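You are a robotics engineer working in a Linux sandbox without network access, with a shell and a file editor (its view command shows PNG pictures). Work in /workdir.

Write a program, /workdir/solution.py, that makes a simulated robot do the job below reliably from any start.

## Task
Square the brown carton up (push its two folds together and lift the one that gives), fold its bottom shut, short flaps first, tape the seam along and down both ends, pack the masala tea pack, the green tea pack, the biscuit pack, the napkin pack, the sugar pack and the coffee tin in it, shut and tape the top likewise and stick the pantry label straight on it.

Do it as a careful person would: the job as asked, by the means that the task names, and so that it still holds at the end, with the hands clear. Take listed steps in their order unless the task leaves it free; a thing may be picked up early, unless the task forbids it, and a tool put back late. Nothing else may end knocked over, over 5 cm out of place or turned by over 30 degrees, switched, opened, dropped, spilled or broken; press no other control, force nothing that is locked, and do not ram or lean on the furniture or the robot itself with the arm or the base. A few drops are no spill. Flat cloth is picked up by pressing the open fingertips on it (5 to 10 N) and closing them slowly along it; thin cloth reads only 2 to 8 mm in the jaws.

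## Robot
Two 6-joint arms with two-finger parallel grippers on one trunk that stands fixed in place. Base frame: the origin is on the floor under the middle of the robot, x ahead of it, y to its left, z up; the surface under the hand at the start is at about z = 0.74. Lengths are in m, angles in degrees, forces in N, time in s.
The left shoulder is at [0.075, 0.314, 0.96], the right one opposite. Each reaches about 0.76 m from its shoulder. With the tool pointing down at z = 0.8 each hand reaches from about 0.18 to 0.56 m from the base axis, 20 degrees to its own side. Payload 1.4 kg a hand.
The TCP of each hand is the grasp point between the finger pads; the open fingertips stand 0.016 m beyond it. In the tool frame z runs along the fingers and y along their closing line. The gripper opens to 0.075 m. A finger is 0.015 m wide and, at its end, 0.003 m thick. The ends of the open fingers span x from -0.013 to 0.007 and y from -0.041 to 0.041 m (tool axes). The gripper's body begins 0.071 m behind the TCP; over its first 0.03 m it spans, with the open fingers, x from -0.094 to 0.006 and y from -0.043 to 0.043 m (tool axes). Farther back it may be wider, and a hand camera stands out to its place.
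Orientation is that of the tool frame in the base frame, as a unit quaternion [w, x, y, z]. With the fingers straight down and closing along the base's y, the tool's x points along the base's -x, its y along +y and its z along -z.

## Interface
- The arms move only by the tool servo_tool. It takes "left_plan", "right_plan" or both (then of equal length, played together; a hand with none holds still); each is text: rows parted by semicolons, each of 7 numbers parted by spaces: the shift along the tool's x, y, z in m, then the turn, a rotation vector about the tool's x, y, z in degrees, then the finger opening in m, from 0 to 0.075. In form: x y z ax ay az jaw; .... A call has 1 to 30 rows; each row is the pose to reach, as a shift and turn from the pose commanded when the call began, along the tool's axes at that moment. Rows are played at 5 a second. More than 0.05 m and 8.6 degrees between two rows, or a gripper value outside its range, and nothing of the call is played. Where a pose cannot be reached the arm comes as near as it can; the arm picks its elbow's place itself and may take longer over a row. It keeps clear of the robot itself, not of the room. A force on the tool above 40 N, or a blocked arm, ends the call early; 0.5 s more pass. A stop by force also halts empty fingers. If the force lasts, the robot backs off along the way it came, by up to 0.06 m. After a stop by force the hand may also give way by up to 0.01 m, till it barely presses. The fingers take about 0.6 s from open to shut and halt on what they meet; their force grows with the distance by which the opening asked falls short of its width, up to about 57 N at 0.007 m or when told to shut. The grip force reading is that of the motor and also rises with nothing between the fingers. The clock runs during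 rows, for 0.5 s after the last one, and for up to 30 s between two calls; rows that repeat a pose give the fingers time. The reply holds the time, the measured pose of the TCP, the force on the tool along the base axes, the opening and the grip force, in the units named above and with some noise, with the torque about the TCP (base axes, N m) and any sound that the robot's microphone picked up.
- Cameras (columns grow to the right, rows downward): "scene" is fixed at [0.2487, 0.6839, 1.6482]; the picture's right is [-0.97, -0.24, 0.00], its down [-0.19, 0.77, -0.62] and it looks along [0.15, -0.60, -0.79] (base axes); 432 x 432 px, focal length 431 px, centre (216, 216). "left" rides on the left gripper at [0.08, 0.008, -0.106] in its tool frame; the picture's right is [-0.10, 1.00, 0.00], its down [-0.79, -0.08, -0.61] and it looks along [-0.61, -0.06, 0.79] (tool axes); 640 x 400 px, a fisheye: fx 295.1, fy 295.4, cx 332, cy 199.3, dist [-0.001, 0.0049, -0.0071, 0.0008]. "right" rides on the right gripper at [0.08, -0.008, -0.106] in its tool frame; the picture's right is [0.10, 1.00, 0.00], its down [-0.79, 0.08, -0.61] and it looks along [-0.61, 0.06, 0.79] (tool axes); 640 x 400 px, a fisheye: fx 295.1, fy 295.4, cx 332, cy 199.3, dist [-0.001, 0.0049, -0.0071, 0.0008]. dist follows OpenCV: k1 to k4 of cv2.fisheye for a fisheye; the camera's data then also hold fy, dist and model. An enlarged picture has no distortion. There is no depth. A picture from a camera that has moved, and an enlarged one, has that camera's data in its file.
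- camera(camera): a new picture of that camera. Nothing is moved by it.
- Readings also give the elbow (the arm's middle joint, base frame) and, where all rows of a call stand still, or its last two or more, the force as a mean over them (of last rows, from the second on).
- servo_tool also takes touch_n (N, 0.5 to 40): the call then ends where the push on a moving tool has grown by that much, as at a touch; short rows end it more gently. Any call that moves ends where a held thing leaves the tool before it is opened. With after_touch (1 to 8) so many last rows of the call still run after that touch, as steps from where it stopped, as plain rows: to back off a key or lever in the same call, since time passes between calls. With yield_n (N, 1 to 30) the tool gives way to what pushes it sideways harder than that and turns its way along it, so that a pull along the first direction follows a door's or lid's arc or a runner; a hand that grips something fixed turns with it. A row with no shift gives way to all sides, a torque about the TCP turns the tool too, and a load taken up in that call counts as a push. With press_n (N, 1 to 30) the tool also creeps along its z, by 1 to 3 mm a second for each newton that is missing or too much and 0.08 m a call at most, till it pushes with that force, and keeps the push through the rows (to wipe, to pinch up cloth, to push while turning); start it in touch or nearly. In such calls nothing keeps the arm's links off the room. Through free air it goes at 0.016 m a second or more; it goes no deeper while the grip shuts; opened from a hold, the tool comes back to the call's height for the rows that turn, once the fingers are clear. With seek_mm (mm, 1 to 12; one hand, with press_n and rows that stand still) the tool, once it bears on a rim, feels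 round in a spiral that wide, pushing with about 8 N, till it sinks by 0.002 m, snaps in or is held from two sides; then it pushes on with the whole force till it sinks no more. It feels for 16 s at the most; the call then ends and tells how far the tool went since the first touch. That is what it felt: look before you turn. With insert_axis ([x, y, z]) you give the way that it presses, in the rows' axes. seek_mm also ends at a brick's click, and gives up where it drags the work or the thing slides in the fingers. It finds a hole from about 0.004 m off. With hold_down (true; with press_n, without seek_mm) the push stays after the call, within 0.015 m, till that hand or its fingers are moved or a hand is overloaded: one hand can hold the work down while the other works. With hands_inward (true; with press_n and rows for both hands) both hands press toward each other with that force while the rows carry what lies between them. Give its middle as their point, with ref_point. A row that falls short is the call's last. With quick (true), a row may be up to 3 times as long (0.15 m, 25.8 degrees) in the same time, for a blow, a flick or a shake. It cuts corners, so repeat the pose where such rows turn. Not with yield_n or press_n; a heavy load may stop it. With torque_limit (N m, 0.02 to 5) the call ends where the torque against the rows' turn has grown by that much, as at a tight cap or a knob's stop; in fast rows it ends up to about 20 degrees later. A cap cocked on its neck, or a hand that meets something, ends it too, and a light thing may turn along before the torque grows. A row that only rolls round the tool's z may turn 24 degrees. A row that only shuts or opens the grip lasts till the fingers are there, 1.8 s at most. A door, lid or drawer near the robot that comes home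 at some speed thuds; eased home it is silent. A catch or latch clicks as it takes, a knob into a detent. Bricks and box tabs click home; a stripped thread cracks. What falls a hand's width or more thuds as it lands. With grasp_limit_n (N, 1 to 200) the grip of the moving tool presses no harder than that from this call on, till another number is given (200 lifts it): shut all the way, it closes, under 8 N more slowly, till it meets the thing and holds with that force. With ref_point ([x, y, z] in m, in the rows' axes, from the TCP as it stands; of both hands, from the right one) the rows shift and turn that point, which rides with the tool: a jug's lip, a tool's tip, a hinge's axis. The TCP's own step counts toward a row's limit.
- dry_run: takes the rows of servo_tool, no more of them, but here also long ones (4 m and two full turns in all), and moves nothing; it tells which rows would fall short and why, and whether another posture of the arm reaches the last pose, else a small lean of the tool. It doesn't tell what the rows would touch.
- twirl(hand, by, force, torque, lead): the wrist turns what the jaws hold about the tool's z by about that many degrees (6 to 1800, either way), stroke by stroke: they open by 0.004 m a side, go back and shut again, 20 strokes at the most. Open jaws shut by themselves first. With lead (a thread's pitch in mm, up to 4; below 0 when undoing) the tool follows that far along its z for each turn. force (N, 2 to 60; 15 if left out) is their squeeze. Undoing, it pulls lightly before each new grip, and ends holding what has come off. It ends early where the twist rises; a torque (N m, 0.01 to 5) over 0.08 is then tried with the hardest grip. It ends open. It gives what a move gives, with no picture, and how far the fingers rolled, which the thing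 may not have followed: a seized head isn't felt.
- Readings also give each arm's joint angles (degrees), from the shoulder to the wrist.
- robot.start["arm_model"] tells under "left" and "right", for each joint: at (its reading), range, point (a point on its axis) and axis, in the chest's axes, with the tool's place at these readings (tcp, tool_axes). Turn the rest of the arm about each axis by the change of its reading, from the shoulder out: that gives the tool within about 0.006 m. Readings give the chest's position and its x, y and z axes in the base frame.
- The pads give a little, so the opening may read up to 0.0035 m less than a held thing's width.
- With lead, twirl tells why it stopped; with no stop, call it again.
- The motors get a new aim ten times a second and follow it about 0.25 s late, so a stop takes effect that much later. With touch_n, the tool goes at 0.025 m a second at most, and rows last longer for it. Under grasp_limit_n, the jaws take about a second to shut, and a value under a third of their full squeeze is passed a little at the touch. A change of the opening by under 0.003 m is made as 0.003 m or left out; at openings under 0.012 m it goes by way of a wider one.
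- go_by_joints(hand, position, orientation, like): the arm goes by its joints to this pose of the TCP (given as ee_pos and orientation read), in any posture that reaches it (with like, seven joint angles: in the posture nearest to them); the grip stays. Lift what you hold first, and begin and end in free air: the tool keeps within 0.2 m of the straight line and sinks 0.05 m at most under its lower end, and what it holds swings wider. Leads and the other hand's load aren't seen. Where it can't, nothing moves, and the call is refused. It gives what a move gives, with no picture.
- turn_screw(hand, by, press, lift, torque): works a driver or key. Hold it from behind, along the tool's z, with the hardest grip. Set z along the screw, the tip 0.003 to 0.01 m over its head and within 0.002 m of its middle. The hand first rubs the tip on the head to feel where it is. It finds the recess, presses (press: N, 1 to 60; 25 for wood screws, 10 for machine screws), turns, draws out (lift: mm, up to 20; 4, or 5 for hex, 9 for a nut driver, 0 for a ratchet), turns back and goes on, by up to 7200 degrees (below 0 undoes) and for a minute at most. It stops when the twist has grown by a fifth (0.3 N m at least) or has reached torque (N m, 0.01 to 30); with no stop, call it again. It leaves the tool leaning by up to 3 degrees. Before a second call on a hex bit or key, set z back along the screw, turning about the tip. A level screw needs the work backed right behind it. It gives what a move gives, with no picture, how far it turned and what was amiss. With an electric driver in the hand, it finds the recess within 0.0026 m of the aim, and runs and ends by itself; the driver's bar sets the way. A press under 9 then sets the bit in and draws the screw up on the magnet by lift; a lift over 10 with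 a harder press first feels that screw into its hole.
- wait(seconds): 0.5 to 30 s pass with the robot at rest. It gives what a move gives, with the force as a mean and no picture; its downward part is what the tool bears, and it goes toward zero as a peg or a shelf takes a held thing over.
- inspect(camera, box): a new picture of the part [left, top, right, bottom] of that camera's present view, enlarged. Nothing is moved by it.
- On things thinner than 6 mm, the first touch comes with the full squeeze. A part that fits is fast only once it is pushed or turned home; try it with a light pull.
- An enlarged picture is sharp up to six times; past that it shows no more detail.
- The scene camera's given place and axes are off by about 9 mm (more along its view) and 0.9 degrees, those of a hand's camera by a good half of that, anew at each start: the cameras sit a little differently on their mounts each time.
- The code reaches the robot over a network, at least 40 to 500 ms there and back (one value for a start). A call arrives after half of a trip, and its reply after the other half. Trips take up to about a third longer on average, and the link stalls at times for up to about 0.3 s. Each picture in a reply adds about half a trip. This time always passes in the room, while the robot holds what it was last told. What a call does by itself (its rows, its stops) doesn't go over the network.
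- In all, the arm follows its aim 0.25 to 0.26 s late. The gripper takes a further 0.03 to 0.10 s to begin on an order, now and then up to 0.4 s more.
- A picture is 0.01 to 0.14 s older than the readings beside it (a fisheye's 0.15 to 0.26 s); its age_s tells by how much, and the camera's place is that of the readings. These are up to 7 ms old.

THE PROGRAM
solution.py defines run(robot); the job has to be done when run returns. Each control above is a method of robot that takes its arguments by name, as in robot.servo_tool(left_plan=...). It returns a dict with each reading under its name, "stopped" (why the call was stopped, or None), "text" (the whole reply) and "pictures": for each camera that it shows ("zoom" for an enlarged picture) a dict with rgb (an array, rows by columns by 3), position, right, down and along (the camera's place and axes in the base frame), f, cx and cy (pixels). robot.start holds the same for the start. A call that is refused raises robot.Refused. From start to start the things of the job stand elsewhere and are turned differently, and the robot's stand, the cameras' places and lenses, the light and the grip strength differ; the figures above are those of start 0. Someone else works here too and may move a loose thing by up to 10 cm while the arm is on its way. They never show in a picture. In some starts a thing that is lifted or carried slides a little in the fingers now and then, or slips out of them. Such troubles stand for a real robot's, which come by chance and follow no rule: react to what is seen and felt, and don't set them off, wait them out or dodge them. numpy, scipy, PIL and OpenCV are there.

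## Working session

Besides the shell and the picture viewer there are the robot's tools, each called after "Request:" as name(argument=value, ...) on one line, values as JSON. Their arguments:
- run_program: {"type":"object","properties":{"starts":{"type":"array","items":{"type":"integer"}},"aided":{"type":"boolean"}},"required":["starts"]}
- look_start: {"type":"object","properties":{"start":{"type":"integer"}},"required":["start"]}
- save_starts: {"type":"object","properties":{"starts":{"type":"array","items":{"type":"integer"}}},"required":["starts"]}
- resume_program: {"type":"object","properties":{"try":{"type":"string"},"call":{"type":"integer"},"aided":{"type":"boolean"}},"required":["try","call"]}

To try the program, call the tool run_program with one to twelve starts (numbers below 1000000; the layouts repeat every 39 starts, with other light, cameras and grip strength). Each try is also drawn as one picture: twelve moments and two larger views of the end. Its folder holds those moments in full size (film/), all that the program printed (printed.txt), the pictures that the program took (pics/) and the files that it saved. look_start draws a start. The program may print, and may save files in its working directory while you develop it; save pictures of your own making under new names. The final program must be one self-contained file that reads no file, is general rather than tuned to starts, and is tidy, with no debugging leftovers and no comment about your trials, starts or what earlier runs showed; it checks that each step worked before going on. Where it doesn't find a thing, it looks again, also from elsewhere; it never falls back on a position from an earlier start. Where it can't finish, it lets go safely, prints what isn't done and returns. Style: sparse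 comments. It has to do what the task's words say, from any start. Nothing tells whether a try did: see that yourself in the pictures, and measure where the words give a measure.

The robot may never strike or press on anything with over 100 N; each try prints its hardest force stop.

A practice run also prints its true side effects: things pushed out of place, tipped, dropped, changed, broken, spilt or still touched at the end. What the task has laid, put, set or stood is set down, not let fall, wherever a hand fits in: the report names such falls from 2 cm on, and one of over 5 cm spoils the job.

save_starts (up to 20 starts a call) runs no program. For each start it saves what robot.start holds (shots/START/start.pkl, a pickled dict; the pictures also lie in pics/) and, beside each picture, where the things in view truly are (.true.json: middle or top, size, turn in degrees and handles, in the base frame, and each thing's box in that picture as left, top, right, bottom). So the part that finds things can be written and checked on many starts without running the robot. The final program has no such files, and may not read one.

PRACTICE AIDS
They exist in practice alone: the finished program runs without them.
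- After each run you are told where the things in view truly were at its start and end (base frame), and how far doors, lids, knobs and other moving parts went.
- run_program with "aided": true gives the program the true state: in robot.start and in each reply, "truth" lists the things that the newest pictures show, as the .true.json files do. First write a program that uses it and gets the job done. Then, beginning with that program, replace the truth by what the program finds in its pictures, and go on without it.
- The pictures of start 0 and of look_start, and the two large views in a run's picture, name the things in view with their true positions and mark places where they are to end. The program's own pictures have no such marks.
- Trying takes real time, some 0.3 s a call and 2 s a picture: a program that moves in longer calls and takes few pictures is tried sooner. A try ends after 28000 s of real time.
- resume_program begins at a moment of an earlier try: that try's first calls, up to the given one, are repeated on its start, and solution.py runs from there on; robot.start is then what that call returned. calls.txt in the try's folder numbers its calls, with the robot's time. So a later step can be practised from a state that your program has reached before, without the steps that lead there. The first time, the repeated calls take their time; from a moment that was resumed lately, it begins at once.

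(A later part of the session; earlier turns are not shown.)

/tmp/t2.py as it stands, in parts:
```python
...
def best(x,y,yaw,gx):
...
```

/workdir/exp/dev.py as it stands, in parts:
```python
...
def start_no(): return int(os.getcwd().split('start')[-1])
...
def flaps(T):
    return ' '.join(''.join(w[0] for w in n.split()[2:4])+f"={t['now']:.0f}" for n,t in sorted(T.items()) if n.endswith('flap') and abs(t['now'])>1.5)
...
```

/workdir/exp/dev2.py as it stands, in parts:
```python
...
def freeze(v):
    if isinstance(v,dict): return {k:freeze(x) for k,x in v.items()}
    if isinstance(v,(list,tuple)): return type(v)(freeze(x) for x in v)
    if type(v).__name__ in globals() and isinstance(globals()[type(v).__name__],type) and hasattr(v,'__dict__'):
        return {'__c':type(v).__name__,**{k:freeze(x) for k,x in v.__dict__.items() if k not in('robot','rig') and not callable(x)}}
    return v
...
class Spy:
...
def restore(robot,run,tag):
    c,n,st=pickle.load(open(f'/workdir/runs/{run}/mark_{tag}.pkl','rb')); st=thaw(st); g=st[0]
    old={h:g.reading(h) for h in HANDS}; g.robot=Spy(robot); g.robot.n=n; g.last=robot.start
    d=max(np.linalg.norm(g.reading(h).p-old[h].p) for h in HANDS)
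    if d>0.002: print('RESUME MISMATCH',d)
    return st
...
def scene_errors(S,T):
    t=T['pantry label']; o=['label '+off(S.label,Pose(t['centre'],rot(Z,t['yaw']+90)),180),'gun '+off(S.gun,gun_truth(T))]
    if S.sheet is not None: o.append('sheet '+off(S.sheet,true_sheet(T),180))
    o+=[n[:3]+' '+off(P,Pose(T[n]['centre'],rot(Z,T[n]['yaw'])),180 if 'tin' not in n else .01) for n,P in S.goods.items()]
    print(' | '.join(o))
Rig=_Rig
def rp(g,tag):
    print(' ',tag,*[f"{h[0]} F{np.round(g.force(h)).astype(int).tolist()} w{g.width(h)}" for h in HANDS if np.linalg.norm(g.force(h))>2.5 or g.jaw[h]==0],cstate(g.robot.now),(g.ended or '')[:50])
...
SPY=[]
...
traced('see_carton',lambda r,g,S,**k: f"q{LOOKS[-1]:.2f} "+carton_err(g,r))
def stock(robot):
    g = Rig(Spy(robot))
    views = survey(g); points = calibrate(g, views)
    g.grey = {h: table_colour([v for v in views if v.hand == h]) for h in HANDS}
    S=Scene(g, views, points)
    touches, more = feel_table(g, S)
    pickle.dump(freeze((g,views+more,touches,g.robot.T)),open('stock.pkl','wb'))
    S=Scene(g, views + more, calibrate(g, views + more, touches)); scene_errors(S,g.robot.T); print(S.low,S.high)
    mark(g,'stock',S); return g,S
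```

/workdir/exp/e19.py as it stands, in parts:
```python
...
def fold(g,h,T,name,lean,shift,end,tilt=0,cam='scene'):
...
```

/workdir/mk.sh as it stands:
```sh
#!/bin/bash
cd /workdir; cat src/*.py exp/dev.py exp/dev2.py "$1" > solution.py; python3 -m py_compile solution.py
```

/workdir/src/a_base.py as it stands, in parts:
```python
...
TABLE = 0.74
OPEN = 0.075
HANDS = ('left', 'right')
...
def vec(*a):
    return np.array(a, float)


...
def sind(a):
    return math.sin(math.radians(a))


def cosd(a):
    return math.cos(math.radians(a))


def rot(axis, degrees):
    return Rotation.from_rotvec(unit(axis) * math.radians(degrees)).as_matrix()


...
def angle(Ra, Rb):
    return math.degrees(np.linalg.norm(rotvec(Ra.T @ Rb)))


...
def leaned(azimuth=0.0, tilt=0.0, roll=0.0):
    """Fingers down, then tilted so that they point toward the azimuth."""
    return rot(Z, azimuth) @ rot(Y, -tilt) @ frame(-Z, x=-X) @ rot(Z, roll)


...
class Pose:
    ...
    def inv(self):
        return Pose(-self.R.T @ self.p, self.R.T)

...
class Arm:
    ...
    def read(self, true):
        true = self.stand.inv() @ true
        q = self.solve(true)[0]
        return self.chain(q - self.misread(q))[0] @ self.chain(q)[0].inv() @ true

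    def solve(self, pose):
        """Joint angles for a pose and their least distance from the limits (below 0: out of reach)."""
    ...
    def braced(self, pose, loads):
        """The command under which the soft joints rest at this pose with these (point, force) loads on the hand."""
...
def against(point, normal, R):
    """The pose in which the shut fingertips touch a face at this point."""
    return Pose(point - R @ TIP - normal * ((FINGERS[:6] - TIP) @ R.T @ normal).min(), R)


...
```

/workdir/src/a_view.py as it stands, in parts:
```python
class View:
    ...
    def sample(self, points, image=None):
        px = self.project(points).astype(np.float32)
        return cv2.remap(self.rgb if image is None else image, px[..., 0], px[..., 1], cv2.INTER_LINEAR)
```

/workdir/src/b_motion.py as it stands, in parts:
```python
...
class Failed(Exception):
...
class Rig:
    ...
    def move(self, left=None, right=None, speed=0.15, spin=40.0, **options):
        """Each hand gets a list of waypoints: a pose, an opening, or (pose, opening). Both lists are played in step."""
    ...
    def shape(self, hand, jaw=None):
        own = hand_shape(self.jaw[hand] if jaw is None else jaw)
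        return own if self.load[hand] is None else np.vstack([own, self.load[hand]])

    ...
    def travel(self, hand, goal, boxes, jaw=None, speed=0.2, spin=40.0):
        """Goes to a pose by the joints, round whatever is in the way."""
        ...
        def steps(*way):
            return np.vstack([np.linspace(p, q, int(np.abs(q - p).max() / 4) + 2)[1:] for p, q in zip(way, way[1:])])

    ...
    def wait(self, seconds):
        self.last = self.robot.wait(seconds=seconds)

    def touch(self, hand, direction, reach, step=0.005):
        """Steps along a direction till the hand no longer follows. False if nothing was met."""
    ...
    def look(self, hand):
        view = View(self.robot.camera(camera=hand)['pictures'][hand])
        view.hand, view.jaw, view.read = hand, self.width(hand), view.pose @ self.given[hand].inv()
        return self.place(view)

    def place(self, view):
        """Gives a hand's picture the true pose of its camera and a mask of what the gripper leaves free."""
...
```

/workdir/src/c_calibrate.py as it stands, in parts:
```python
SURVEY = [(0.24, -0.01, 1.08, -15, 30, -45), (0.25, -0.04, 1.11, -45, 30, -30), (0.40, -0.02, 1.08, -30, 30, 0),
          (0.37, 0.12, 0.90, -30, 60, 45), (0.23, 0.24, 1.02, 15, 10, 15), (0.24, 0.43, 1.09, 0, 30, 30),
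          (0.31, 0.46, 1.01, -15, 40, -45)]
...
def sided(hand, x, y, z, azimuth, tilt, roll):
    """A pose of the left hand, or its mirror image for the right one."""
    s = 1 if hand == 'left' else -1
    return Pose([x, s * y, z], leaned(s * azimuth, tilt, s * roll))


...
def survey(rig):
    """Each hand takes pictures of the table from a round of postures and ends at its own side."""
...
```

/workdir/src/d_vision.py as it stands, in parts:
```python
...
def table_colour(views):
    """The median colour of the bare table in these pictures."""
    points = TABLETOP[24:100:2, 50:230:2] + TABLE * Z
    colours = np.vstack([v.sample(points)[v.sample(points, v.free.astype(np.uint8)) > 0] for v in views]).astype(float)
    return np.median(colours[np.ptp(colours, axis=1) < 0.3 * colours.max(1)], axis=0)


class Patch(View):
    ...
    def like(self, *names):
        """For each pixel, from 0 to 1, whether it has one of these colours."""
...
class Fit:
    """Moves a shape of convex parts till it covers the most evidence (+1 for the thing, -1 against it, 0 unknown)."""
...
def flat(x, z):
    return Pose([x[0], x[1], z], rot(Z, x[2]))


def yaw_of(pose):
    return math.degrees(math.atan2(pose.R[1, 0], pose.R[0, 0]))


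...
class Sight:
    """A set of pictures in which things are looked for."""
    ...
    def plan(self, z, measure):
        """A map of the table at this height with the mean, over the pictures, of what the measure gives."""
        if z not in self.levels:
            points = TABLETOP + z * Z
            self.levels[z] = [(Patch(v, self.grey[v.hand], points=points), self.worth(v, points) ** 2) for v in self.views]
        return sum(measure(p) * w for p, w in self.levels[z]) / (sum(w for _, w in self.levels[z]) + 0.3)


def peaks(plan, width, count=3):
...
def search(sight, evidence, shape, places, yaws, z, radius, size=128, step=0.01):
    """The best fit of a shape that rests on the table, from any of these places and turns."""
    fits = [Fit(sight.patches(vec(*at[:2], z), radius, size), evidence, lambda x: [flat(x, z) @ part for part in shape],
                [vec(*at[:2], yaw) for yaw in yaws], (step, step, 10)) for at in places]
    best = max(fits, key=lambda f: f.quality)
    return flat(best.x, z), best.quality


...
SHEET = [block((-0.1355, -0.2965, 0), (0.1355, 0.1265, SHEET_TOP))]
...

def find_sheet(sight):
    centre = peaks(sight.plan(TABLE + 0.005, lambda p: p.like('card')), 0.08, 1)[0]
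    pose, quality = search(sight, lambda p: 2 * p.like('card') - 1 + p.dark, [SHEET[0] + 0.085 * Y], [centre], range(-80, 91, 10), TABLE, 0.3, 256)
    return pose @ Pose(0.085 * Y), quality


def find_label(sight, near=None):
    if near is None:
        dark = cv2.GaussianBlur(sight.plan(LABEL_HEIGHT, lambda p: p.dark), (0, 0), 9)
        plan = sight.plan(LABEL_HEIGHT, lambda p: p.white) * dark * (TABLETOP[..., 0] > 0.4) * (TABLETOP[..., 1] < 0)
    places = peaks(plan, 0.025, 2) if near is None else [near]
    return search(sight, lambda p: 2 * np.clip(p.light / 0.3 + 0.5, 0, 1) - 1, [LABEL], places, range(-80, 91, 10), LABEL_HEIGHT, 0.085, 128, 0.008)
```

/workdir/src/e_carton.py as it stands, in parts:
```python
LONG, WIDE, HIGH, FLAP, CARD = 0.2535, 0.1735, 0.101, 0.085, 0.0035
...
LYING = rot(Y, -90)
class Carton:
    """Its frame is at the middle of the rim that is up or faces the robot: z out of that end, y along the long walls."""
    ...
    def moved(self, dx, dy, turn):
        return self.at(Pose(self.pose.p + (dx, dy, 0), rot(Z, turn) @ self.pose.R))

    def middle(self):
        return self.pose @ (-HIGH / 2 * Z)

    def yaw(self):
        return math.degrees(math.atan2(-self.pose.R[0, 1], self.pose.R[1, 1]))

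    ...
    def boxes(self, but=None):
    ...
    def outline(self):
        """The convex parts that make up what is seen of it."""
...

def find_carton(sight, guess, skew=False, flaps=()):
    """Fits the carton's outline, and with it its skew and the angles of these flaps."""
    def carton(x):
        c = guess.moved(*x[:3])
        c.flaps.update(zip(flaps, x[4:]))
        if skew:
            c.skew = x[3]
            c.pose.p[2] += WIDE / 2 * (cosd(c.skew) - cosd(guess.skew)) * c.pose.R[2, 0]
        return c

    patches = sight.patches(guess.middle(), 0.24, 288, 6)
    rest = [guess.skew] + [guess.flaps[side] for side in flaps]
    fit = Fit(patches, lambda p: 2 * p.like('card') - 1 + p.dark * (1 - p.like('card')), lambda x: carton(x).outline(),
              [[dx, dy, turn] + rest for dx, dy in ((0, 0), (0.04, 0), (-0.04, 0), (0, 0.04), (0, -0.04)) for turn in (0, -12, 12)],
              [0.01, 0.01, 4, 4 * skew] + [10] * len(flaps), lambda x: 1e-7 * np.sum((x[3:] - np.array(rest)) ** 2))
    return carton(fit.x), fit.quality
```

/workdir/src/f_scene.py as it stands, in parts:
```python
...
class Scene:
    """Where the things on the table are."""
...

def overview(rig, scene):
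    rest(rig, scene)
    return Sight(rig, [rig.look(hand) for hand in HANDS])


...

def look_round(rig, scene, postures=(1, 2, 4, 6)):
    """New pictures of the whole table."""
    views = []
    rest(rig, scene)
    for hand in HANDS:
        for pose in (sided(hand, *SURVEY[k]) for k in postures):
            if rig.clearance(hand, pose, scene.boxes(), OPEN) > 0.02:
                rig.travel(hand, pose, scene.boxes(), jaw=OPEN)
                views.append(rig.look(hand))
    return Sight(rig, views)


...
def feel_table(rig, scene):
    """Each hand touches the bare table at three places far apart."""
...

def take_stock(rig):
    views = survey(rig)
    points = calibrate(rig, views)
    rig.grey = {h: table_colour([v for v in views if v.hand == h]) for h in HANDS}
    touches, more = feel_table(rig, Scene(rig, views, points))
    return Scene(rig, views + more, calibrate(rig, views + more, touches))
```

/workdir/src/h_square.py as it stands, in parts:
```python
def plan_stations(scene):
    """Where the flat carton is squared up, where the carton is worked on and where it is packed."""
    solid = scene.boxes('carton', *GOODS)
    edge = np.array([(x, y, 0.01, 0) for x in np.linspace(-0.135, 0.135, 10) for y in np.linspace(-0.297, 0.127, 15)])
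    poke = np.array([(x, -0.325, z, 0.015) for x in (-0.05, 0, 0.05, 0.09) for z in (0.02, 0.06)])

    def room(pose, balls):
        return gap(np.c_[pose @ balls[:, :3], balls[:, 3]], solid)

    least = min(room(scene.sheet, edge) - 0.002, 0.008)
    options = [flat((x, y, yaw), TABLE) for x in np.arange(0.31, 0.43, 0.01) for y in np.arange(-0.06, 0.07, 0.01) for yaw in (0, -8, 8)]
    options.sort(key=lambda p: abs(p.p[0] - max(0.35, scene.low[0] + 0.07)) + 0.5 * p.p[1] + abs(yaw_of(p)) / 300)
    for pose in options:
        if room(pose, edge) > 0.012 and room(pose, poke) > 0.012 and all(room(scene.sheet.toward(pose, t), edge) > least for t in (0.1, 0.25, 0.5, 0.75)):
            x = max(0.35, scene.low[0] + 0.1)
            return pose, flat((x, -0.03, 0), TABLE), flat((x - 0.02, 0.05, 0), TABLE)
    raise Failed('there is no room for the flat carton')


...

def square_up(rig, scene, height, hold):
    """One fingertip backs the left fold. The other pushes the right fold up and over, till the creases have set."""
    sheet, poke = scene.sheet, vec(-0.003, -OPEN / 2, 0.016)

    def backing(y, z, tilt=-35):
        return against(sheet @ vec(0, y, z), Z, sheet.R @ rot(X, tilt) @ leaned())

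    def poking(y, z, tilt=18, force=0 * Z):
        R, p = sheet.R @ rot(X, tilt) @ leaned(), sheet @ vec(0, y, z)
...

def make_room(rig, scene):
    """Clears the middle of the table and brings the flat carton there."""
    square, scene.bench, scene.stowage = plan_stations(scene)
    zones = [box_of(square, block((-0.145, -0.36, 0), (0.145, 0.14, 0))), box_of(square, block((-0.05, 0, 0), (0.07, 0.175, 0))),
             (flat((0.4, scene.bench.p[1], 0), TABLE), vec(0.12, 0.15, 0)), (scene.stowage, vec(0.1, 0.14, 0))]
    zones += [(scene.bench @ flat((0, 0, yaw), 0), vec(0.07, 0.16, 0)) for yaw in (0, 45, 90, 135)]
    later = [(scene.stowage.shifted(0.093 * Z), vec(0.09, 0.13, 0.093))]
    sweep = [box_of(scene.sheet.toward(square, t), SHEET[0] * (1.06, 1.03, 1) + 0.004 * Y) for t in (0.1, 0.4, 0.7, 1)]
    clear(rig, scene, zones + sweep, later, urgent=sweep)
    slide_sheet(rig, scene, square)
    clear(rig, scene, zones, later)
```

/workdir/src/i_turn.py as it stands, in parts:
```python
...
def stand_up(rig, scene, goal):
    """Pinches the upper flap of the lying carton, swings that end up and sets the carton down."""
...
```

```bash
cd /workdir && python3 - <<'E'
import re
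def sub(f,a,b):
    s=open(f).read(); assert s.count(a)==1,(f,a,s.count(a)); open(f,'w').write(s.replace(a,b))
def between(f,a,b,new):
    s=open(f).read(); i=s.index(a); j=s.index(b,i) if b else len(s); open(f,'w').write(s[:i]+new+s[j:])
open('tools/ed.py','w').write('''def sub(f,a,b):
    f='/workdir/'+f; s=open(f).read(); assert s.count(a)==1,(f,a,s.count(a)); open(f,'w').write(s.replace(a,b))
def between(f,a,b,new):
    f='/workdir/'+f; s=open(f).read(); i=s.index(a); j=s.index(b,i+1) if b else len(s); open(f,'w').write(s[:i]+new+s[j:])
''')
between('src/f_scene.py','def overview','def look_round','''def vantage(rig, hand, points, boxes):
    """A free pose from which the hand's camera has these points in view."""
    arm, mount, lens, s = rig.arm[hand], rig.mount[hand], rig.lens[hand], 1 if hand == 'left' else -1
    here, options = arm.solve(rig.cmd[hand])[0], []
    for azimuth, tilt, roll, far in itertools.product((-75, -60, -45, -30), (25, 40, 55), range(-60, 61, 30), (0.36, 0.42, 0.48)):
        aim = leaned(s * azimuth, tilt, s * roll)
        pose = Pose(points.mean(0) - far * aim[:, 2] - aim @ rot(Y, 22) @ mount.p, aim @ rot(Y, 22))
        q, reach = arm.solve(pose)
        if reach > 8:
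            seen = lens.sample(lens.pose @ (pose @ mount).inv() @ points[None], lens.free.astype(np.float32)).mean()
            options.append((seen - 0.5 * far - abs(azimuth + 50) / 300 - np.abs(q - here).max() / 1500, q, pose))
    options.sort(key=lambda o: -o[0])
    return next((pose for _, q, pose in options if rig.room(hand, q, boxes, rig.shape(hand, OPEN)) > 0.03), sided(hand, *SURVEY[1]))


def overview(rig, scene, parts, hands=HANDS):
    """Each hand takes a picture of these shapes from its own side."""
    points = np.vstack([(part[:, None] + part) / 2 for part in parts], dtype=object) if False else np.vstack(parts)
    for hand in hands:
        rig.travel(hand, vantage(rig, hand, points, scene.boxes()), scene.boxes(), jaw=OPEN)
    return Sight(rig, [rig.look(hand) for hand in hands])


def see_carton(rig, scene, **free):
    carton, quality = find_carton(overview(rig, scene, scene.carton.outline()), scene.carton, **free)
    if quality < 0.7:
        carton, quality = find_carton(look_round(rig, scene), scene.carton, **free)
    if quality < 0.7:
        raise Failed('the carton does not stand as it should')
    scene.carton = carton
    return carton


def see_sheet(rig, scene):
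    pose, quality = find_sheet(overview(rig, scene, [scene.sheet @ SHEET[0]]), scene.sheet)
    if quality < 0.7:
        pose, quality = find_sheet(look_round(rig, scene))
    if quality < 0.7:
        raise Failed('the flat carton was lost')
    scene.sheet = pose
    return pose


''')
sub('src/f_scene.py',"np.vstack([(part[:, None] + part) / 2 for part in parts], dtype=object) if False else ","")
between('src/f_scene.py','def take_stock',None,'''def take_stock(rig):
    """Checks the arms against what they see and feel, and finds the things."""
    for last in (False, True):
        views = survey(rig)
        points = calibrate(rig, views)
        rig.grey = {h: table_colour([v for v in views if v.hand == h]) for h in HANDS}
        rig.lens = {v.hand: v for v in views}
        try:
            touches, more = feel_table(rig, Scene(rig, views, points))
            return Scene(rig, views, calibrate(rig, views + more, touches))
        except Failed:
            if last:
                raise
''')
between('src/d_vision.py','def find_sheet','def find_label','''def find_sheet(sight, near=None):
    centre = peaks(sight.plan(TABLE + 0.005, lambda p: p.like('card')), 0.08, 1)[0] if near is None else near @ (-0.085 * Y)
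    yaws = range(-80, 91, 10) if near is None else yaw_of(near) + vec(-20, -10, 0, 10, 20)
    pose, quality = search(sight, lambda p: 2 * p.like('card') - 1 + p.dark, [SHEET[0] + 0.085 * Y], [centre], yaws, TABLE, 0.3, 256)
    return pose @ Pose(0.085 * Y), quality


''')
between('src/e_carton.py','def find_carton',None,'''def find_carton(sight, guess, skews=None, flaps=()):
    """Fits the carton's outline, and with it its skew (from any of these) and the angles of these flaps."""
    def carton(x):
        c = guess.skewed(x[3]).moved(*x[:3])
        c.flaps.update(zip(flaps, x[4:]))
        return c

    patches = sight.patches(guess.middle(), 0.25, 288, 6)
    rest = vec(*[guess.flaps[side] for side in flaps])
    shifts = ((0, 0), (0.04, 0), (-0.04, 0), (0, 0.04), (0, -0.04))
    fit = Fit(patches, lambda p: 2 * p.like('card') - 1 + p.dark * (1 - p.like('card')), lambda x: carton(x).outline(),
              [(*d, turn, skew, *rest) for d in shifts for turn in (0, -12, 12) for skew in skews or [guess.skew]],
              [0.01, 0.01, 4, 4 * bool(skews)] + [10] * len(flaps), lambda x: 1e-7 * np.sum((x[4:] - rest) ** 2))
    return carton(fit.x), fit.quality
''')
sub('src/e_carton.py','''    def middle(self):''','''    def skewed(self, skew):
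        """The carton leaning by this much; a wall that lies on the table stays in place."""
        shift = WIDE / 2 * self.pose.R[2, 0] * vec(cosd(skew) - cosd(self.skew), sind(skew) - sind(self.skew), 0)
        return Carton(self.pose @ Pose(shift), skew, self.flaps, self.shut)

    def middle(self):''')
between('src/h_square.py','def square_up','def make_room','''def lying_on(sheet, skew):
    return Carton(sheet @ Pose(vec(-HIGH / 2, 0, (WIDE + CARD) / 2), LYING)).skewed(skew)


def fold_open(rig, scene, sheet, start, height, hold):
    """One fingertip backs the left fold. The other hand pushes the right fold up and over, till the creases have set."""
    poke, pivot, floor = vec(-0.003, -OPEN / 2, 0.016), -LONG / 2, 0.0

    def backing(y, z, tilt=-35):
        return against(sheet @ vec(0, y, z), Z, sheet.R @ rot(X, tilt) @ leaned())

    def poking(y, z, tilt=18, push=0.0, press=0.0):
        R, p = sheet.R @ rot(X, tilt) @ leaned(), sheet @ vec(0, y, z)
        return rig.arm['right'].braced(Pose(p - R @ poke, R), [(p, -push * sheet.R[:, 1]), (p + OPEN * R[:, 1], press * Z)])

    def tip():
        return sheet.inv() @ (rig.pose('right') @ poke)

    def swung(a, firm=1.0, away=0.0):
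        """The fingers astride the fold, with the wall raised by this angle."""
        depth, tilt = np.interp(a, (10, 45), (-0.004, 0.015)), np.interp(a, (12, 45), (18, 12))
        push = np.interp(a, (20, 30, 45, 65, 100, 104, 135), (15, 13, 8, 4.5, 4, 2, 1))
        press = np.interp(a, (12, 30, 85, 100, 104, 135), (0, 1, 3, 6, 9, 7))
        y = pivot - WIDE * cosd(a) + depth * min(0.2, cosd(a) / sind(a)) - CARD / 2 * (a > 45)
        return poking(y - away, floor + CARD + WIDE * sind(a) - depth + away, tilt, firm * push, firm * press)

    rig.travel('left', backing(0.141, 0.04), scene.boxes(), jaw=0.0)
    rig.travel('right', swung(start, 0, 0.03) if start > 15 else poking(-0.318, 0.045), scene.boxes(), jaw=OPEN)
    rig.move(left=backing(0.141, 0.012), speed=0.06)
    rig.move(left=backing(0.141, -0.009), speed=0.04)
    if start <= 15:
        rig.move(right=poking(-0.318, 0.014), speed=0.06)
        rig.touch('right', -Z, 0.04)
        floor = tip()[2] - 0.0008
        rig.move(right=poking(-0.318, floor + height + 0.002), speed=0.03)
        sag = floor + height - tip()[2]
        rig.move(right=poking(-0.258, floor + height + 0.002 + sag), speed=0.04)
        pivot = tip()[1] + WIDE - 0.003
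        rig.move(right=poking(tip()[1], floor + height + 0.006, 18, 9), speed=0.06); rp(rig,'poked')
    else:
        rig.move(right=swung(start, 0), speed=0.06)
    rig.move(right=[swung(a) for a in (12, 20, 30, 45, 55) if a > start] or swung(start), speed=0.06); rp(rig,f'55 {tip()} {pivot:.3f}')
    if tip()[1] > pivot - WIDE * cosd(42):
        rig.move(right=[swung(a) for a in (65, 85, 100, 104) if a > start], speed=0.08); rp(rig,104)
        rig.move(left=[backing(0.19, 0.03, -40), backing(0.25, 0.1, -45), backing(0.30, 0.2, -45)])
        rig.move(right=[swung(a) for a in (120, 135, 138)], speed=0.08); rp(rig,135)
        rig.wait(hold); rp(rig,'held')
        rig.move(right=[swung(a, 0.15) for a in (135, 120, 105, 92)] + [swung(85, 0), swung(85, 0, 0.04)], speed=0.08)
        return 0.0
    rig.move(right=[swung(30, 0.2), swung(12, 0), swung(12, 0, 0.03)], speed=0.08)
    rig.move(left=backing(0.15, 0.05))
    return -85.0


def square_up(rig, scene):
    sheet, start = see_sheet(rig, scene), 0
    for height, hold in ((0.010, 28), (0.008, 30), (0.012, 30), (0.009, 30), (0.011, 30)):
        scene.carton, scene.sheet = lying_on(sheet, fold_open(rig, scene, sheet, start, height, hold)), None
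        carton = see_carton(rig, scene, skews=(0, -15, -35, -55, -70, -85))
        if abs(carton.skew) < 4:
            return
        start, sheet = 90 + carton.skew, flat((*carton.skewed(0).middle()[:2], carton.yaw()), TABLE)
    raise Failed('the carton could not be squared up')


''')
sub('src/h_square.py','max(0.35, scene.low[0] + 0.07)) + 0.5 * p.p[1]','max(0.36, scene.low[0] + 0.07)) + 0.5 * p.p[1]')
sub('src/h_square.py','np.arange(0.31, 0.43, 0.01)','np.arange(0.34, 0.43, 0.01)')
# dev layer
between('exp/dev2.py','def stock(robot)',None,'''import traceback,builtins
def print(*a,**k):
    with open('log.txt','a') as f: builtins.print(*a,**k,file=f)
def resumed(robot):
    s=robot.start; best=None
    for f in sorted(glob.glob(f'/workdir/runs/*_start{start_no()}/marks.txt'),reverse=True):
        for line in open(f):
            tag,call,clock,*p=line.split()
            d=abs(float(clock)-s['clock'])*.002+np.abs(np.array(p,float)-(s['left_ee_pos']+s['right_ee_pos'])).max()
            if best is None or d<best[0]-2e-4: best=(d,f.split('/')[-2],tag)
    print('resume',best); return best[2],restore(robot,*best[1:])
_mark=mark
def mark(g,tag,*state):
    _mark(g,tag,*state)
    with open('marks.txt','a') as f: builtins.print(tag,g.robot.n,g.last['clock'],*g.last['left_ee_pos'],*g.last['right_ee_pos'],file=f)
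_calibrate=calibrate
def calibrate(g,views,touches=()):
    if touches and SPY: pickle.dump(freeze((g,views,touches,g.robot.T)),open('stock.pkl','wb'))
    return _calibrate(g,views,touches)
def drive(robot,steps,stop=None):
    """steps: list of (tag, function(rig, scene))"""
    tag='stock'
    try:
        if robot.start.get('clock'): tag,(g,S)=resumed(robot)
        else:
            g=Rig(Spy(robot)); S=take_stock(g); scene_errors(S,g.robot.T); mark(g,'stock',S)
        tags=['stock']+[t for t,_ in steps]
        for tag,f in steps[tags.index(tag):]:
            f(g,S); mark(g,tag,S)
            if tag==stop: break
        builtins.print('ok',tag)
    except Exception as e:
        print(traceback.format_exc()[-700:]); builtins.print('FAILED',tag,repr(e)[:150])
''')
E
cat > exp/e40.py <<'E'
def up(g,S):
    print(stand_up(g,S,S.bench)); see_carton(g,S,skews=(0,))
def run(robot):
    drive(robot,[('room',make_room),('square',square_up),('stands',up)])
E
cat > tools/log.sh <<'E'
#!/bin/bash
# log.sh [run] [pattern] : logs of the last (or given) run
r=${1:-$(ls /workdir/runs | tail -1 | cut -c1-3)}
for d in /workdir/runs/${r}*; do echo "== $(basename $d)"; grep -E "${2:-.}" $d/log.txt | tail -${3:-60} | cut -c1-${4:-210}; done
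E
chmod +x tools/log.sh; cat mk.sh; ./mk.sh exp/e40.py; python3 -c "import solution"
```

```text
#!/bin/bash
cd /workdir; cat src/*.py exp/dev.py exp/dev2.py "$1" > solution.py; python3 -m py_compile solution.py
```

Request:
run_program(starts=[1,9,22,26], aided=true)

```text
start 1: the program ran to its end; ended at 508 s after 260 calls; force stops 1, the hardest at 40 N; side effects: none; picture: runs/077_start1/film.png
truly, at the start (base frame, m): brown carton middle [0.472, -0.022, 0.742], turned -91.0 degrees; masala tea pack middle [0.377, 0.191, 0.76], turned 21.0 degrees; brown carton inside top [0.428, -0.021, 0.828], turned -91.0 degrees; green tea pack middle [0.52, 0.388, 0.76], turned 103.0 degrees; biscuit pack middle [0.589, 0.2, 0.755], turned -115.0 degrees; napkin pack middle [0.385, 0.294, 0.753], turned -133.0 degrees; sugar pack middle [0.664, -0.095, 0.757], turned 129.0 degrees; coffee tin middle [0.691, 0.03, 0.76], turned 93.0 degrees; pantry label middle [0.819, -0.235, 0.815], turned -96.0 degrees; brown carton back bottom flap middle [0.375, -0.19, 0.752], turned to 0.0 degrees (shut 90.0, open 0.0); brown carton front bottom flap middle [0.378, -0.02, 0.742], turned to 0.0 degrees (shut 90.0, open 0.0); brown carton back wall middle [0.469, -0.192, 0.752], turned to 178.0 degrees (shut 90.0, open 0.0); brown carton left bottom flap middle [0.383, 0.02, 0.749], turned to 0.0 degrees (shut 90.0, open 0.0); brown carton left wall middle [0.473, 0.018, 0.749], turned to 2.0 degrees (shut 90.0, open 0.0); brown carton back top flap middle [0.563, -0.193, 0.752], turned to 0.0 degrees (shut 90.0, open 0.0); brown carton front top flap middle [0.566, -0.024, 0.742], turned to 0.0 degrees (shut 90.0, open 0.0)
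truly, at the end (base frame, m): brown carton middle [0.327, -0.022, 0.876], turned -89.0 degrees; masala tea pack middle [0.457, 0.241, 0.76], turned 22.0 degrees; brown carton inside top [0.413, -0.02, 0.921], turned -89.0 degrees; green tea pack middle [0.52, 0.388, 0.76], turned 103.0 degrees; biscuit pack middle [0.533, 0.206, 0.775], turned -52.0 degrees; napkin pack middle [0.385, 0.294, 0.753], turned -133.0 degrees; sugar pack middle [0.626, 0.231, 0.757], turned 0.0 degrees; coffee tin middle [0.586, 0.124, 0.76], turned 93.0 degrees; pantry label middle [0.819, -0.235, 0.815], turned -96.0 degrees; brown carton front bottom flap middle [0.327, -0.022, 0.97], turned to 0.0 degrees (shut 90.0, open 0.0); brown carton right bottom flap middle [0.416, -0.148, 0.966], turned to 0.0 degrees (shut 90.0, open 0.0); brown carton left bottom flap middle [0.412, 0.105, 0.966], turned to 0.3 degrees (shut 90.0, open 0.0); brown carton right wall middle [0.416, -0.148, 0.876], turned to 89.2 degrees (shut 90.0, open 0.0); brown carton back bottom flap middle [0.499, -0.021, 0.97], turned to 1.4 degrees (shut 90.0, open 0.0); brown carton left wall middle [0.412, 0.105, 0.876], turned to 89.2 degrees (shut 90.0, open 0.0); brown carton back wall middle [0.5, -0.021, 0.876], turned to 90.8 degrees (shut 90.0, open 0.0)
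truly, parts that move: brown carton back bottom flap turns from 90 (shut) to 0 (open) degrees: 0 at the start, -11.6 to 1.5 on the way, 1.4 at the end; brown carton front bottom flap turns from 90 (shut) to 0 (open) degrees: 0 at the start, 0 to 0.1 on the way, 0 at the end; brown carton back wall turns from 90 (shut) to 0 (open) degrees: 178 at the start, 45 to 178 on the way, 90.8 at the end; brown carton left bottom flap turns from 90 (shut) to 0 (open) degrees: 0 at the start, 0 to 0.4 on the way, 0.3 at the end; brown carton left wall turns from 90 (shut) to 0 (open) degrees: 2 at the start, 2 to 135 on the way, 89.2 at the end; brown carton back top flap turns from 90 (shut) to 0 (open) degrees: 0 at the start, 0 to 0 on the way, 0 at the end; brown carton front top flap turns from 90 (shut) to 0 (open) degrees: 0 at the start, 0 to 0 on the way, 0 at the end; brown carton right bottom flap turns from 90 (shut) to 0 (open) degrees: -0 at the start, -0 to -0 on the way, 0 at the end
ok stands

start 9: the program ran to its end; ended at 525 s after 299 calls; force stops 0; side effects: none; picture: runs/077_start9/film.png
truly, at the start (base frame, m): brown carton middle [0.267, -0.063, 0.742], turned -86.0 degrees; masala tea pack middle [0.397, 0.137, 0.76], turned -7.0 degrees; brown carton inside top [0.223, -0.067, 0.828], turned -86.0 degrees; green tea pack middle [0.26, 0.286, 0.76], turned 85.0 degrees; biscuit pack middle [0.516, 0.257, 0.755], turned -78.0 degrees; napkin pack middle [0.491, 0.026, 0.753], turned 175.0 degrees; sugar pack middle [0.391, 0.209, 0.757], turned -176.0 degrees; coffee tin middle [0.527, -0.095, 0.76], turned -60.0 degrees; pantry label middle [0.534, -0.308, 0.815], turned -85.0 degrees; brown carton front top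 flap middle [0.361, -0.056, 0.742], turned to 0.0 degrees (shut 90.0, open 0.0); brown carton left top flap middle [0.354, -0.017, 0.749], turned to 0.0 degrees (shut 90.0, open 0.0); brown carton left wall middle [0.264, -0.023, 0.749], turned to 2.0 degrees (shut 90.0, open 0.0); brown carton back top flap middle [0.374, -0.226, 0.752], turned to 0.0 degrees (shut 90.0, open 0.0); brown carton back wall middle [0.28, -0.233, 0.752], turned to 178.0 degrees (shut 90.0, open 0.0); brown carton front bottom flap middle [0.174, -0.071, 0.742], turned to 0.0 degrees (shut 90.0, open 0.0); brown carton left bottom flap middle [0.174, -0.03, 0.749], turned to 0.0 degrees (shut 90.0, open 0.0)
truly, at the end (base frame, m): brown carton middle [0.373, -0.056, 0.742], turned -96.0 degrees; masala tea pack middle [0.504, 0.366, 0.76], turned 0.0 degrees; green tea pack middle [0.26, 0.286, 0.76], turned 85.0 degrees; biscuit pack middle [0.516, 0.257, 0.755], turned -78.0 degrees; napkin pack middle [0.401, 0.291, 0.753], turned -179.0 degrees; sugar pack middle [0.383, 0.375, 0.757], turned -178.0 degrees; coffee tin middle [0.508, 0.158, 0.76], turned -129.0 degrees; pantry label middle [0.534, -0.308, 0.815], turned -85.0 degrees; brown carton back bottom flap middle [0.281, -0.035, 0.915], turned to 0.0 degrees (shut 90.0, open 0.0); brown carton back wall middle [0.374, -0.044, 0.915], turned to 86.3 degrees (shut 90.0, open 0.0); brown carton right bottom flap middle [0.271, -0.167, 0.828], turned to 0.0 degrees (shut 90.0, open 0.0); brown carton right wall middle [0.361, -0.176, 0.829], turned to 93.7 degrees (shut 90.0, open 0.0); brown carton back top flap middle [0.467, -0.054, 0.915], turned to 0.4 degrees (shut 90.0, open 0.0); brown carton left bottom flap middle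 [0.297, 0.085, 0.828], turned to -0.0 degrees (shut 90.0, open 0.0); brown carton front bottom flap middle [0.28, -0.046, 0.742], turned to 0.0 degrees (shut 90.0, open 0.0); brown carton left wall middle [0.386, 0.076, 0.828], turned to 93.7 degrees (shut 90.0, open 0.0)
truly, parts that move: brown carton front top flap turns from 90 (shut) to 0 (open) degrees: 0 at the start, 0 to 0.1 on the way, 0.1 at the end; brown carton left top flap turns from 90 (shut) to 0 (open) degrees: 0 at the start, 0 to 1.8 on the way, 1.1 at the end; brown carton left wall turns from 90 (shut) to 0 (open) degrees: 2 at the start, 2 to 135 on the way, 93.7 at the end; brown carton back top flap turns from 90 (shut) to 0 (open) degrees: 0 at the start, 0 to 0.4 on the way, 0.4 at the end; brown carton back wall turns from 90 (shut) to 0 (open) degrees: 178 at the start, 45 to 178 on the way, 86.3 at the end; brown carton front bottom flap turns from 90 (shut) to 0 (open) degrees: 0 at the start, 0 to 0 on the way, 0 at the end; brown carton left bottom flap turns from 90 (shut) to 0 (open) degrees: 0 at the start, 0 to 0 on the way, -0 at the end; brown carton back bottom flap turns from 90 (shut) to 0 (open) degrees: 0 at the start, 0 to 0 on the way, 0 at the end
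ok stands

start 22: the program ran to its end; ended at 304 s after 177 calls; force stops 0; side effects: none; picture: runs/077_start22/film.png
truly, at the start (base frame, m): masala tea pack middle [0.262, 0.278, 0.76], turned 20.0 degrees; brown carton inside top [0.37, 0.083, 0.828], turned -118.0 degrees; green tea pack middle [0.305, 0.399, 0.76], turned -102.0 degrees; biscuit pack middle [0.47, 0.269, 0.755], turned 77.0 degrees; napkin pack middle [0.578, 0.314, 0.753], turned 2.0 degrees; sugar pack middle [0.415, 0.375, 0.757], turned -99.0 degrees; coffee tin middle [0.554, 0.389, 0.76], turned 28.0 degrees; pantry label middle [0.66, -0.217, 0.815], turned -95.0 degrees; brown carton back bottom flap middle [0.248, -0.045, 0.752], turned to 0.0 degrees (shut 90.0, open 0.0); brown carton back wall middle [0.331, -0.088, 0.752], turned to 178.0 degrees (shut 90.0, open 0.0); brown carton front bottom flap middle [0.327, 0.106, 0.742], turned to 0.0 degrees (shut 90.0, open 0.0); brown carton left bottom flap middle [0.349, 0.139, 0.749], turned to 0.0 degrees (shut 90.0, open 0.0); brown carton back top flap middle [0.414, -0.132, 0.752], turned to 0.0 degrees (shut 90.0, open 0.0); brown carton left wall middle [0.429, 0.097, 0.749], turned to 2.0 degrees (shut 90.0, open 0.0); brown carton front top flap middle [0.493, 0.018, 0.742], turned to 0.0 degrees (shut 90.0, open 0.0); brown carton left top flap middle [0.508, 0.056, 0.749], turned to 0.0 degrees (shut 90.0, open 0.0)
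truly, at the end (base frame, m): brown carton middle [0.378, 0.018, 0.742], turned -93.0 degrees; masala tea pack middle [0.262, 0.278, 0.76], turned 20.0 degrees; green tea pack middle [0.305, 0.399, 0.76], turned -102.0 degrees; biscuit pack middle [0.47, 0.269, 0.755], turned 77.0 degrees; napkin pack middle [0.578, 0.314, 0.753], turned 2.0 degrees; sugar pack middle [0.415, 0.375, 0.757], turned -99.0 degrees; coffee tin middle [0.554, 0.389, 0.76], turned 28.0 degrees; pantry label middle [0.66, -0.217, 0.815], turned -95.0 degrees; brown carton back bottom flap middle [0.285, 0.034, 0.915], turned to 0.0 degrees (shut 90.0, open 0.0); brown carton back wall middle [0.379, 0.029, 0.915], turned to 86.3 degrees (shut 90.0, open 0.0); brown carton right bottom flap middle [0.282, -0.099, 0.828], turned to -0.0 degrees (shut 90.0, open 0.0); brown carton right wall middle [0.372, -0.103, 0.829], turned to 93.7 degrees (shut 90.0, open 0.0); brown carton left bottom flap middle [0.295, 0.155, 0.828], turned to -0.0 degrees (shut 90.0, open 0.0); brown carton back top flap middle [0.472, 0.024, 0.915], turned to 0.0 degrees (shut 90.0, open 0.0); brown carton left wall middle [0.385, 0.15, 0.828], turned to 93.7 degrees (shut 90.0, open 0.0); brown carton right top flap middle [0.461, -0.108, 0.828], turned to -0.0 degrees (shut 90.0, open 0.0)
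truly, parts that move: brown carton back bottom flap turns from 90 (shut) to 0 (open) degrees: 0 at the start, 0 to 0 on the way, 0 at the end; brown carton back wall turns from 90 (shut) to 0 (open) degrees: 178 at the start, 45 to 178 on the way, 86.3 at the end; brown carton front bottom flap turns from 90 (shut) to 0 (open) degrees: 0 at the start, 0 to 0.1 on the way, 0.1 at the end; brown carton left bottom flap turns from 90 (shut) to 0 (open) degrees: 0 at the start, 0 to 0 on the way, -0 at the end; brown carton back top flap turns from 90 (shut) to 0 (open) degrees: 0 at the start, 0 to 0 on the way, 0 at the end; brown carton left wall turns from 90 (shut) to 0 (open) degrees: 2 at the start, 2 to 135 on the way, 93.7 at the end; brown carton front top flap turns from 90 (shut) to 0 (open) degrees: 0 at the start, 0 to 0.1 on the way, 0.1 at the end; brown carton left top flap turns from 90 (shut) to 0 (open) degrees: 0 at the start, 0 to 2.3 on the way, 1 at the end
ok stands

start 26: the program ran to its end; ended at 566 s after 262 calls; force stops 0; side effects: none; picture: runs/077_start26/film.png
truly, at the start (base frame, m): brown carton middle [0.424, -0.087, 0.742], turned -91.0 degrees; masala tea pack middle [0.293, 0.08, 0.76], turned 8.0 degrees; brown carton inside top [0.38, -0.086, 0.828], turned -91.0 degrees; green tea pack middle [0.352, 0.306, 0.76], turned 34.0 degrees; biscuit pack middle [0.395, 0.134, 0.755], turned -73.0 degrees; napkin pack middle [0.507, 0.179, 0.753], turned -116.0 degrees; sugar pack middle [0.606, -0.123, 0.757], turned -158.0 degrees; coffee tin middle [0.288, 0.172, 0.76], turned 135.0 degrees; pantry label middle [0.734, -0.294, 0.815], turned -113.0 degrees; brown carton right bottom flap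 middle [0.33, -0.295, 0.745], turned to -0.0 degrees (shut 90.0, open 0.0); brown carton back bottom flap middle [0.327, -0.255, 0.752], turned to 0.0 degrees (shut 90.0, open 0.0); fuse carrier middle [0.293, 0.7, 0.765], turned 180.0 degrees; parts board middle [0.293, 0.7, 0.757], turned -90.0 degrees; brown carton back wall middle [0.421, -0.257, 0.752], turned to 178.0 degrees (shut 90.0, open 0.0); red tape gun middle [0.51, -0.56, 0.769], turned 0.0 degrees; cover plate middle [0.453, 0.695, 0.753], turned -90.0 degrees
truly, at the end (base frame, m): brown carton middle [0.263, -0.049, 0.876], turned -88.0 degrees; masala tea pack middle [0.432, 0.244, 0.76], turned -1.0 degrees; brown carton inside top [0.349, -0.047, 0.921], turned -88.0 degrees; green tea pack middle [0.352, 0.306, 0.76], turned 34.0 degrees; biscuit pack middle [0.539, 0.055, 0.755], turned 89.0 degrees; napkin pack middle [0.507, 0.179, 0.753], turned -116.0 degrees; sugar pack middle [0.473, 0.324, 0.757], turned 0.0 degrees; coffee tin middle [0.292, 0.217, 0.76], turned 132.0 degrees; pantry label middle [0.734, -0.294, 0.815], turned -113.0 degrees; brown carton right bottom flap middle [0.353, -0.175, 0.966], turned to 0.0 degrees (shut 90.0, open 0.0); brown carton front bottom flap middle [0.263, -0.049, 0.97], turned to 0.0 degrees (shut 90.0, open 0.0); brown carton left bottom flap middle [0.346, 0.079, 0.966], turned to 0.0 degrees (shut 90.0, open 0.0); brown carton right wall middle [0.353, -0.175, 0.876], turned to 88.9 degrees (shut 90.0, open 0.0); brown carton back bottom flap middle [0.436, -0.047, 0.97], turned to 0.8 degrees (shut 90.0, open 0.0); brown carton left wall middle [0.346, 0.079, 0.876], turned to 88.9 degrees (shut 90.0, open 0.0); brown carton right top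 flap middle [0.353, -0.175, 0.787], turned to 0.0 degrees (shut 90.0, open 0.0)
truly, parts that move: brown carton right bottom flap turns from 90 (shut) to 0 (open) degrees: -0 at the start, -0 to -0 on the way, 0 at the end; brown carton back bottom flap turns from 90 (shut) to 0 (open) degrees: 0 at the start, -13.8 to 0.8 on the way, 0.8 at the end; brown carton back wall turns from 90 (shut) to 0 (open) degrees: 178 at the start, 45 to 178 on the way, 91.1 at the end; brown carton left bottom flap turns from 90 (shut) to 0 (open) degrees: 0 at the start, 0 to 0 on the way, 0 at the end; brown carton front bottom flap turns from 90 (shut) to 0 (open) degrees: 0 at the start, 0 to 0.1 on the way, 0 at the end; brown carton left wall turns from 90 (shut) to 0 (open) degrees: 2 at the start, 2 to 108.7 on the way, 88.9 at the end; brown carton back top flap turns from 90 (shut) to 0 (open) degrees: 0 at the start, 0 to 0 on the way, 0 at the end; brown carton left top flap turns from 90 (shut) to 0 (open) degrees: 0 at the start, 0 to 3 on the way, 1 at the end
ok stands
```

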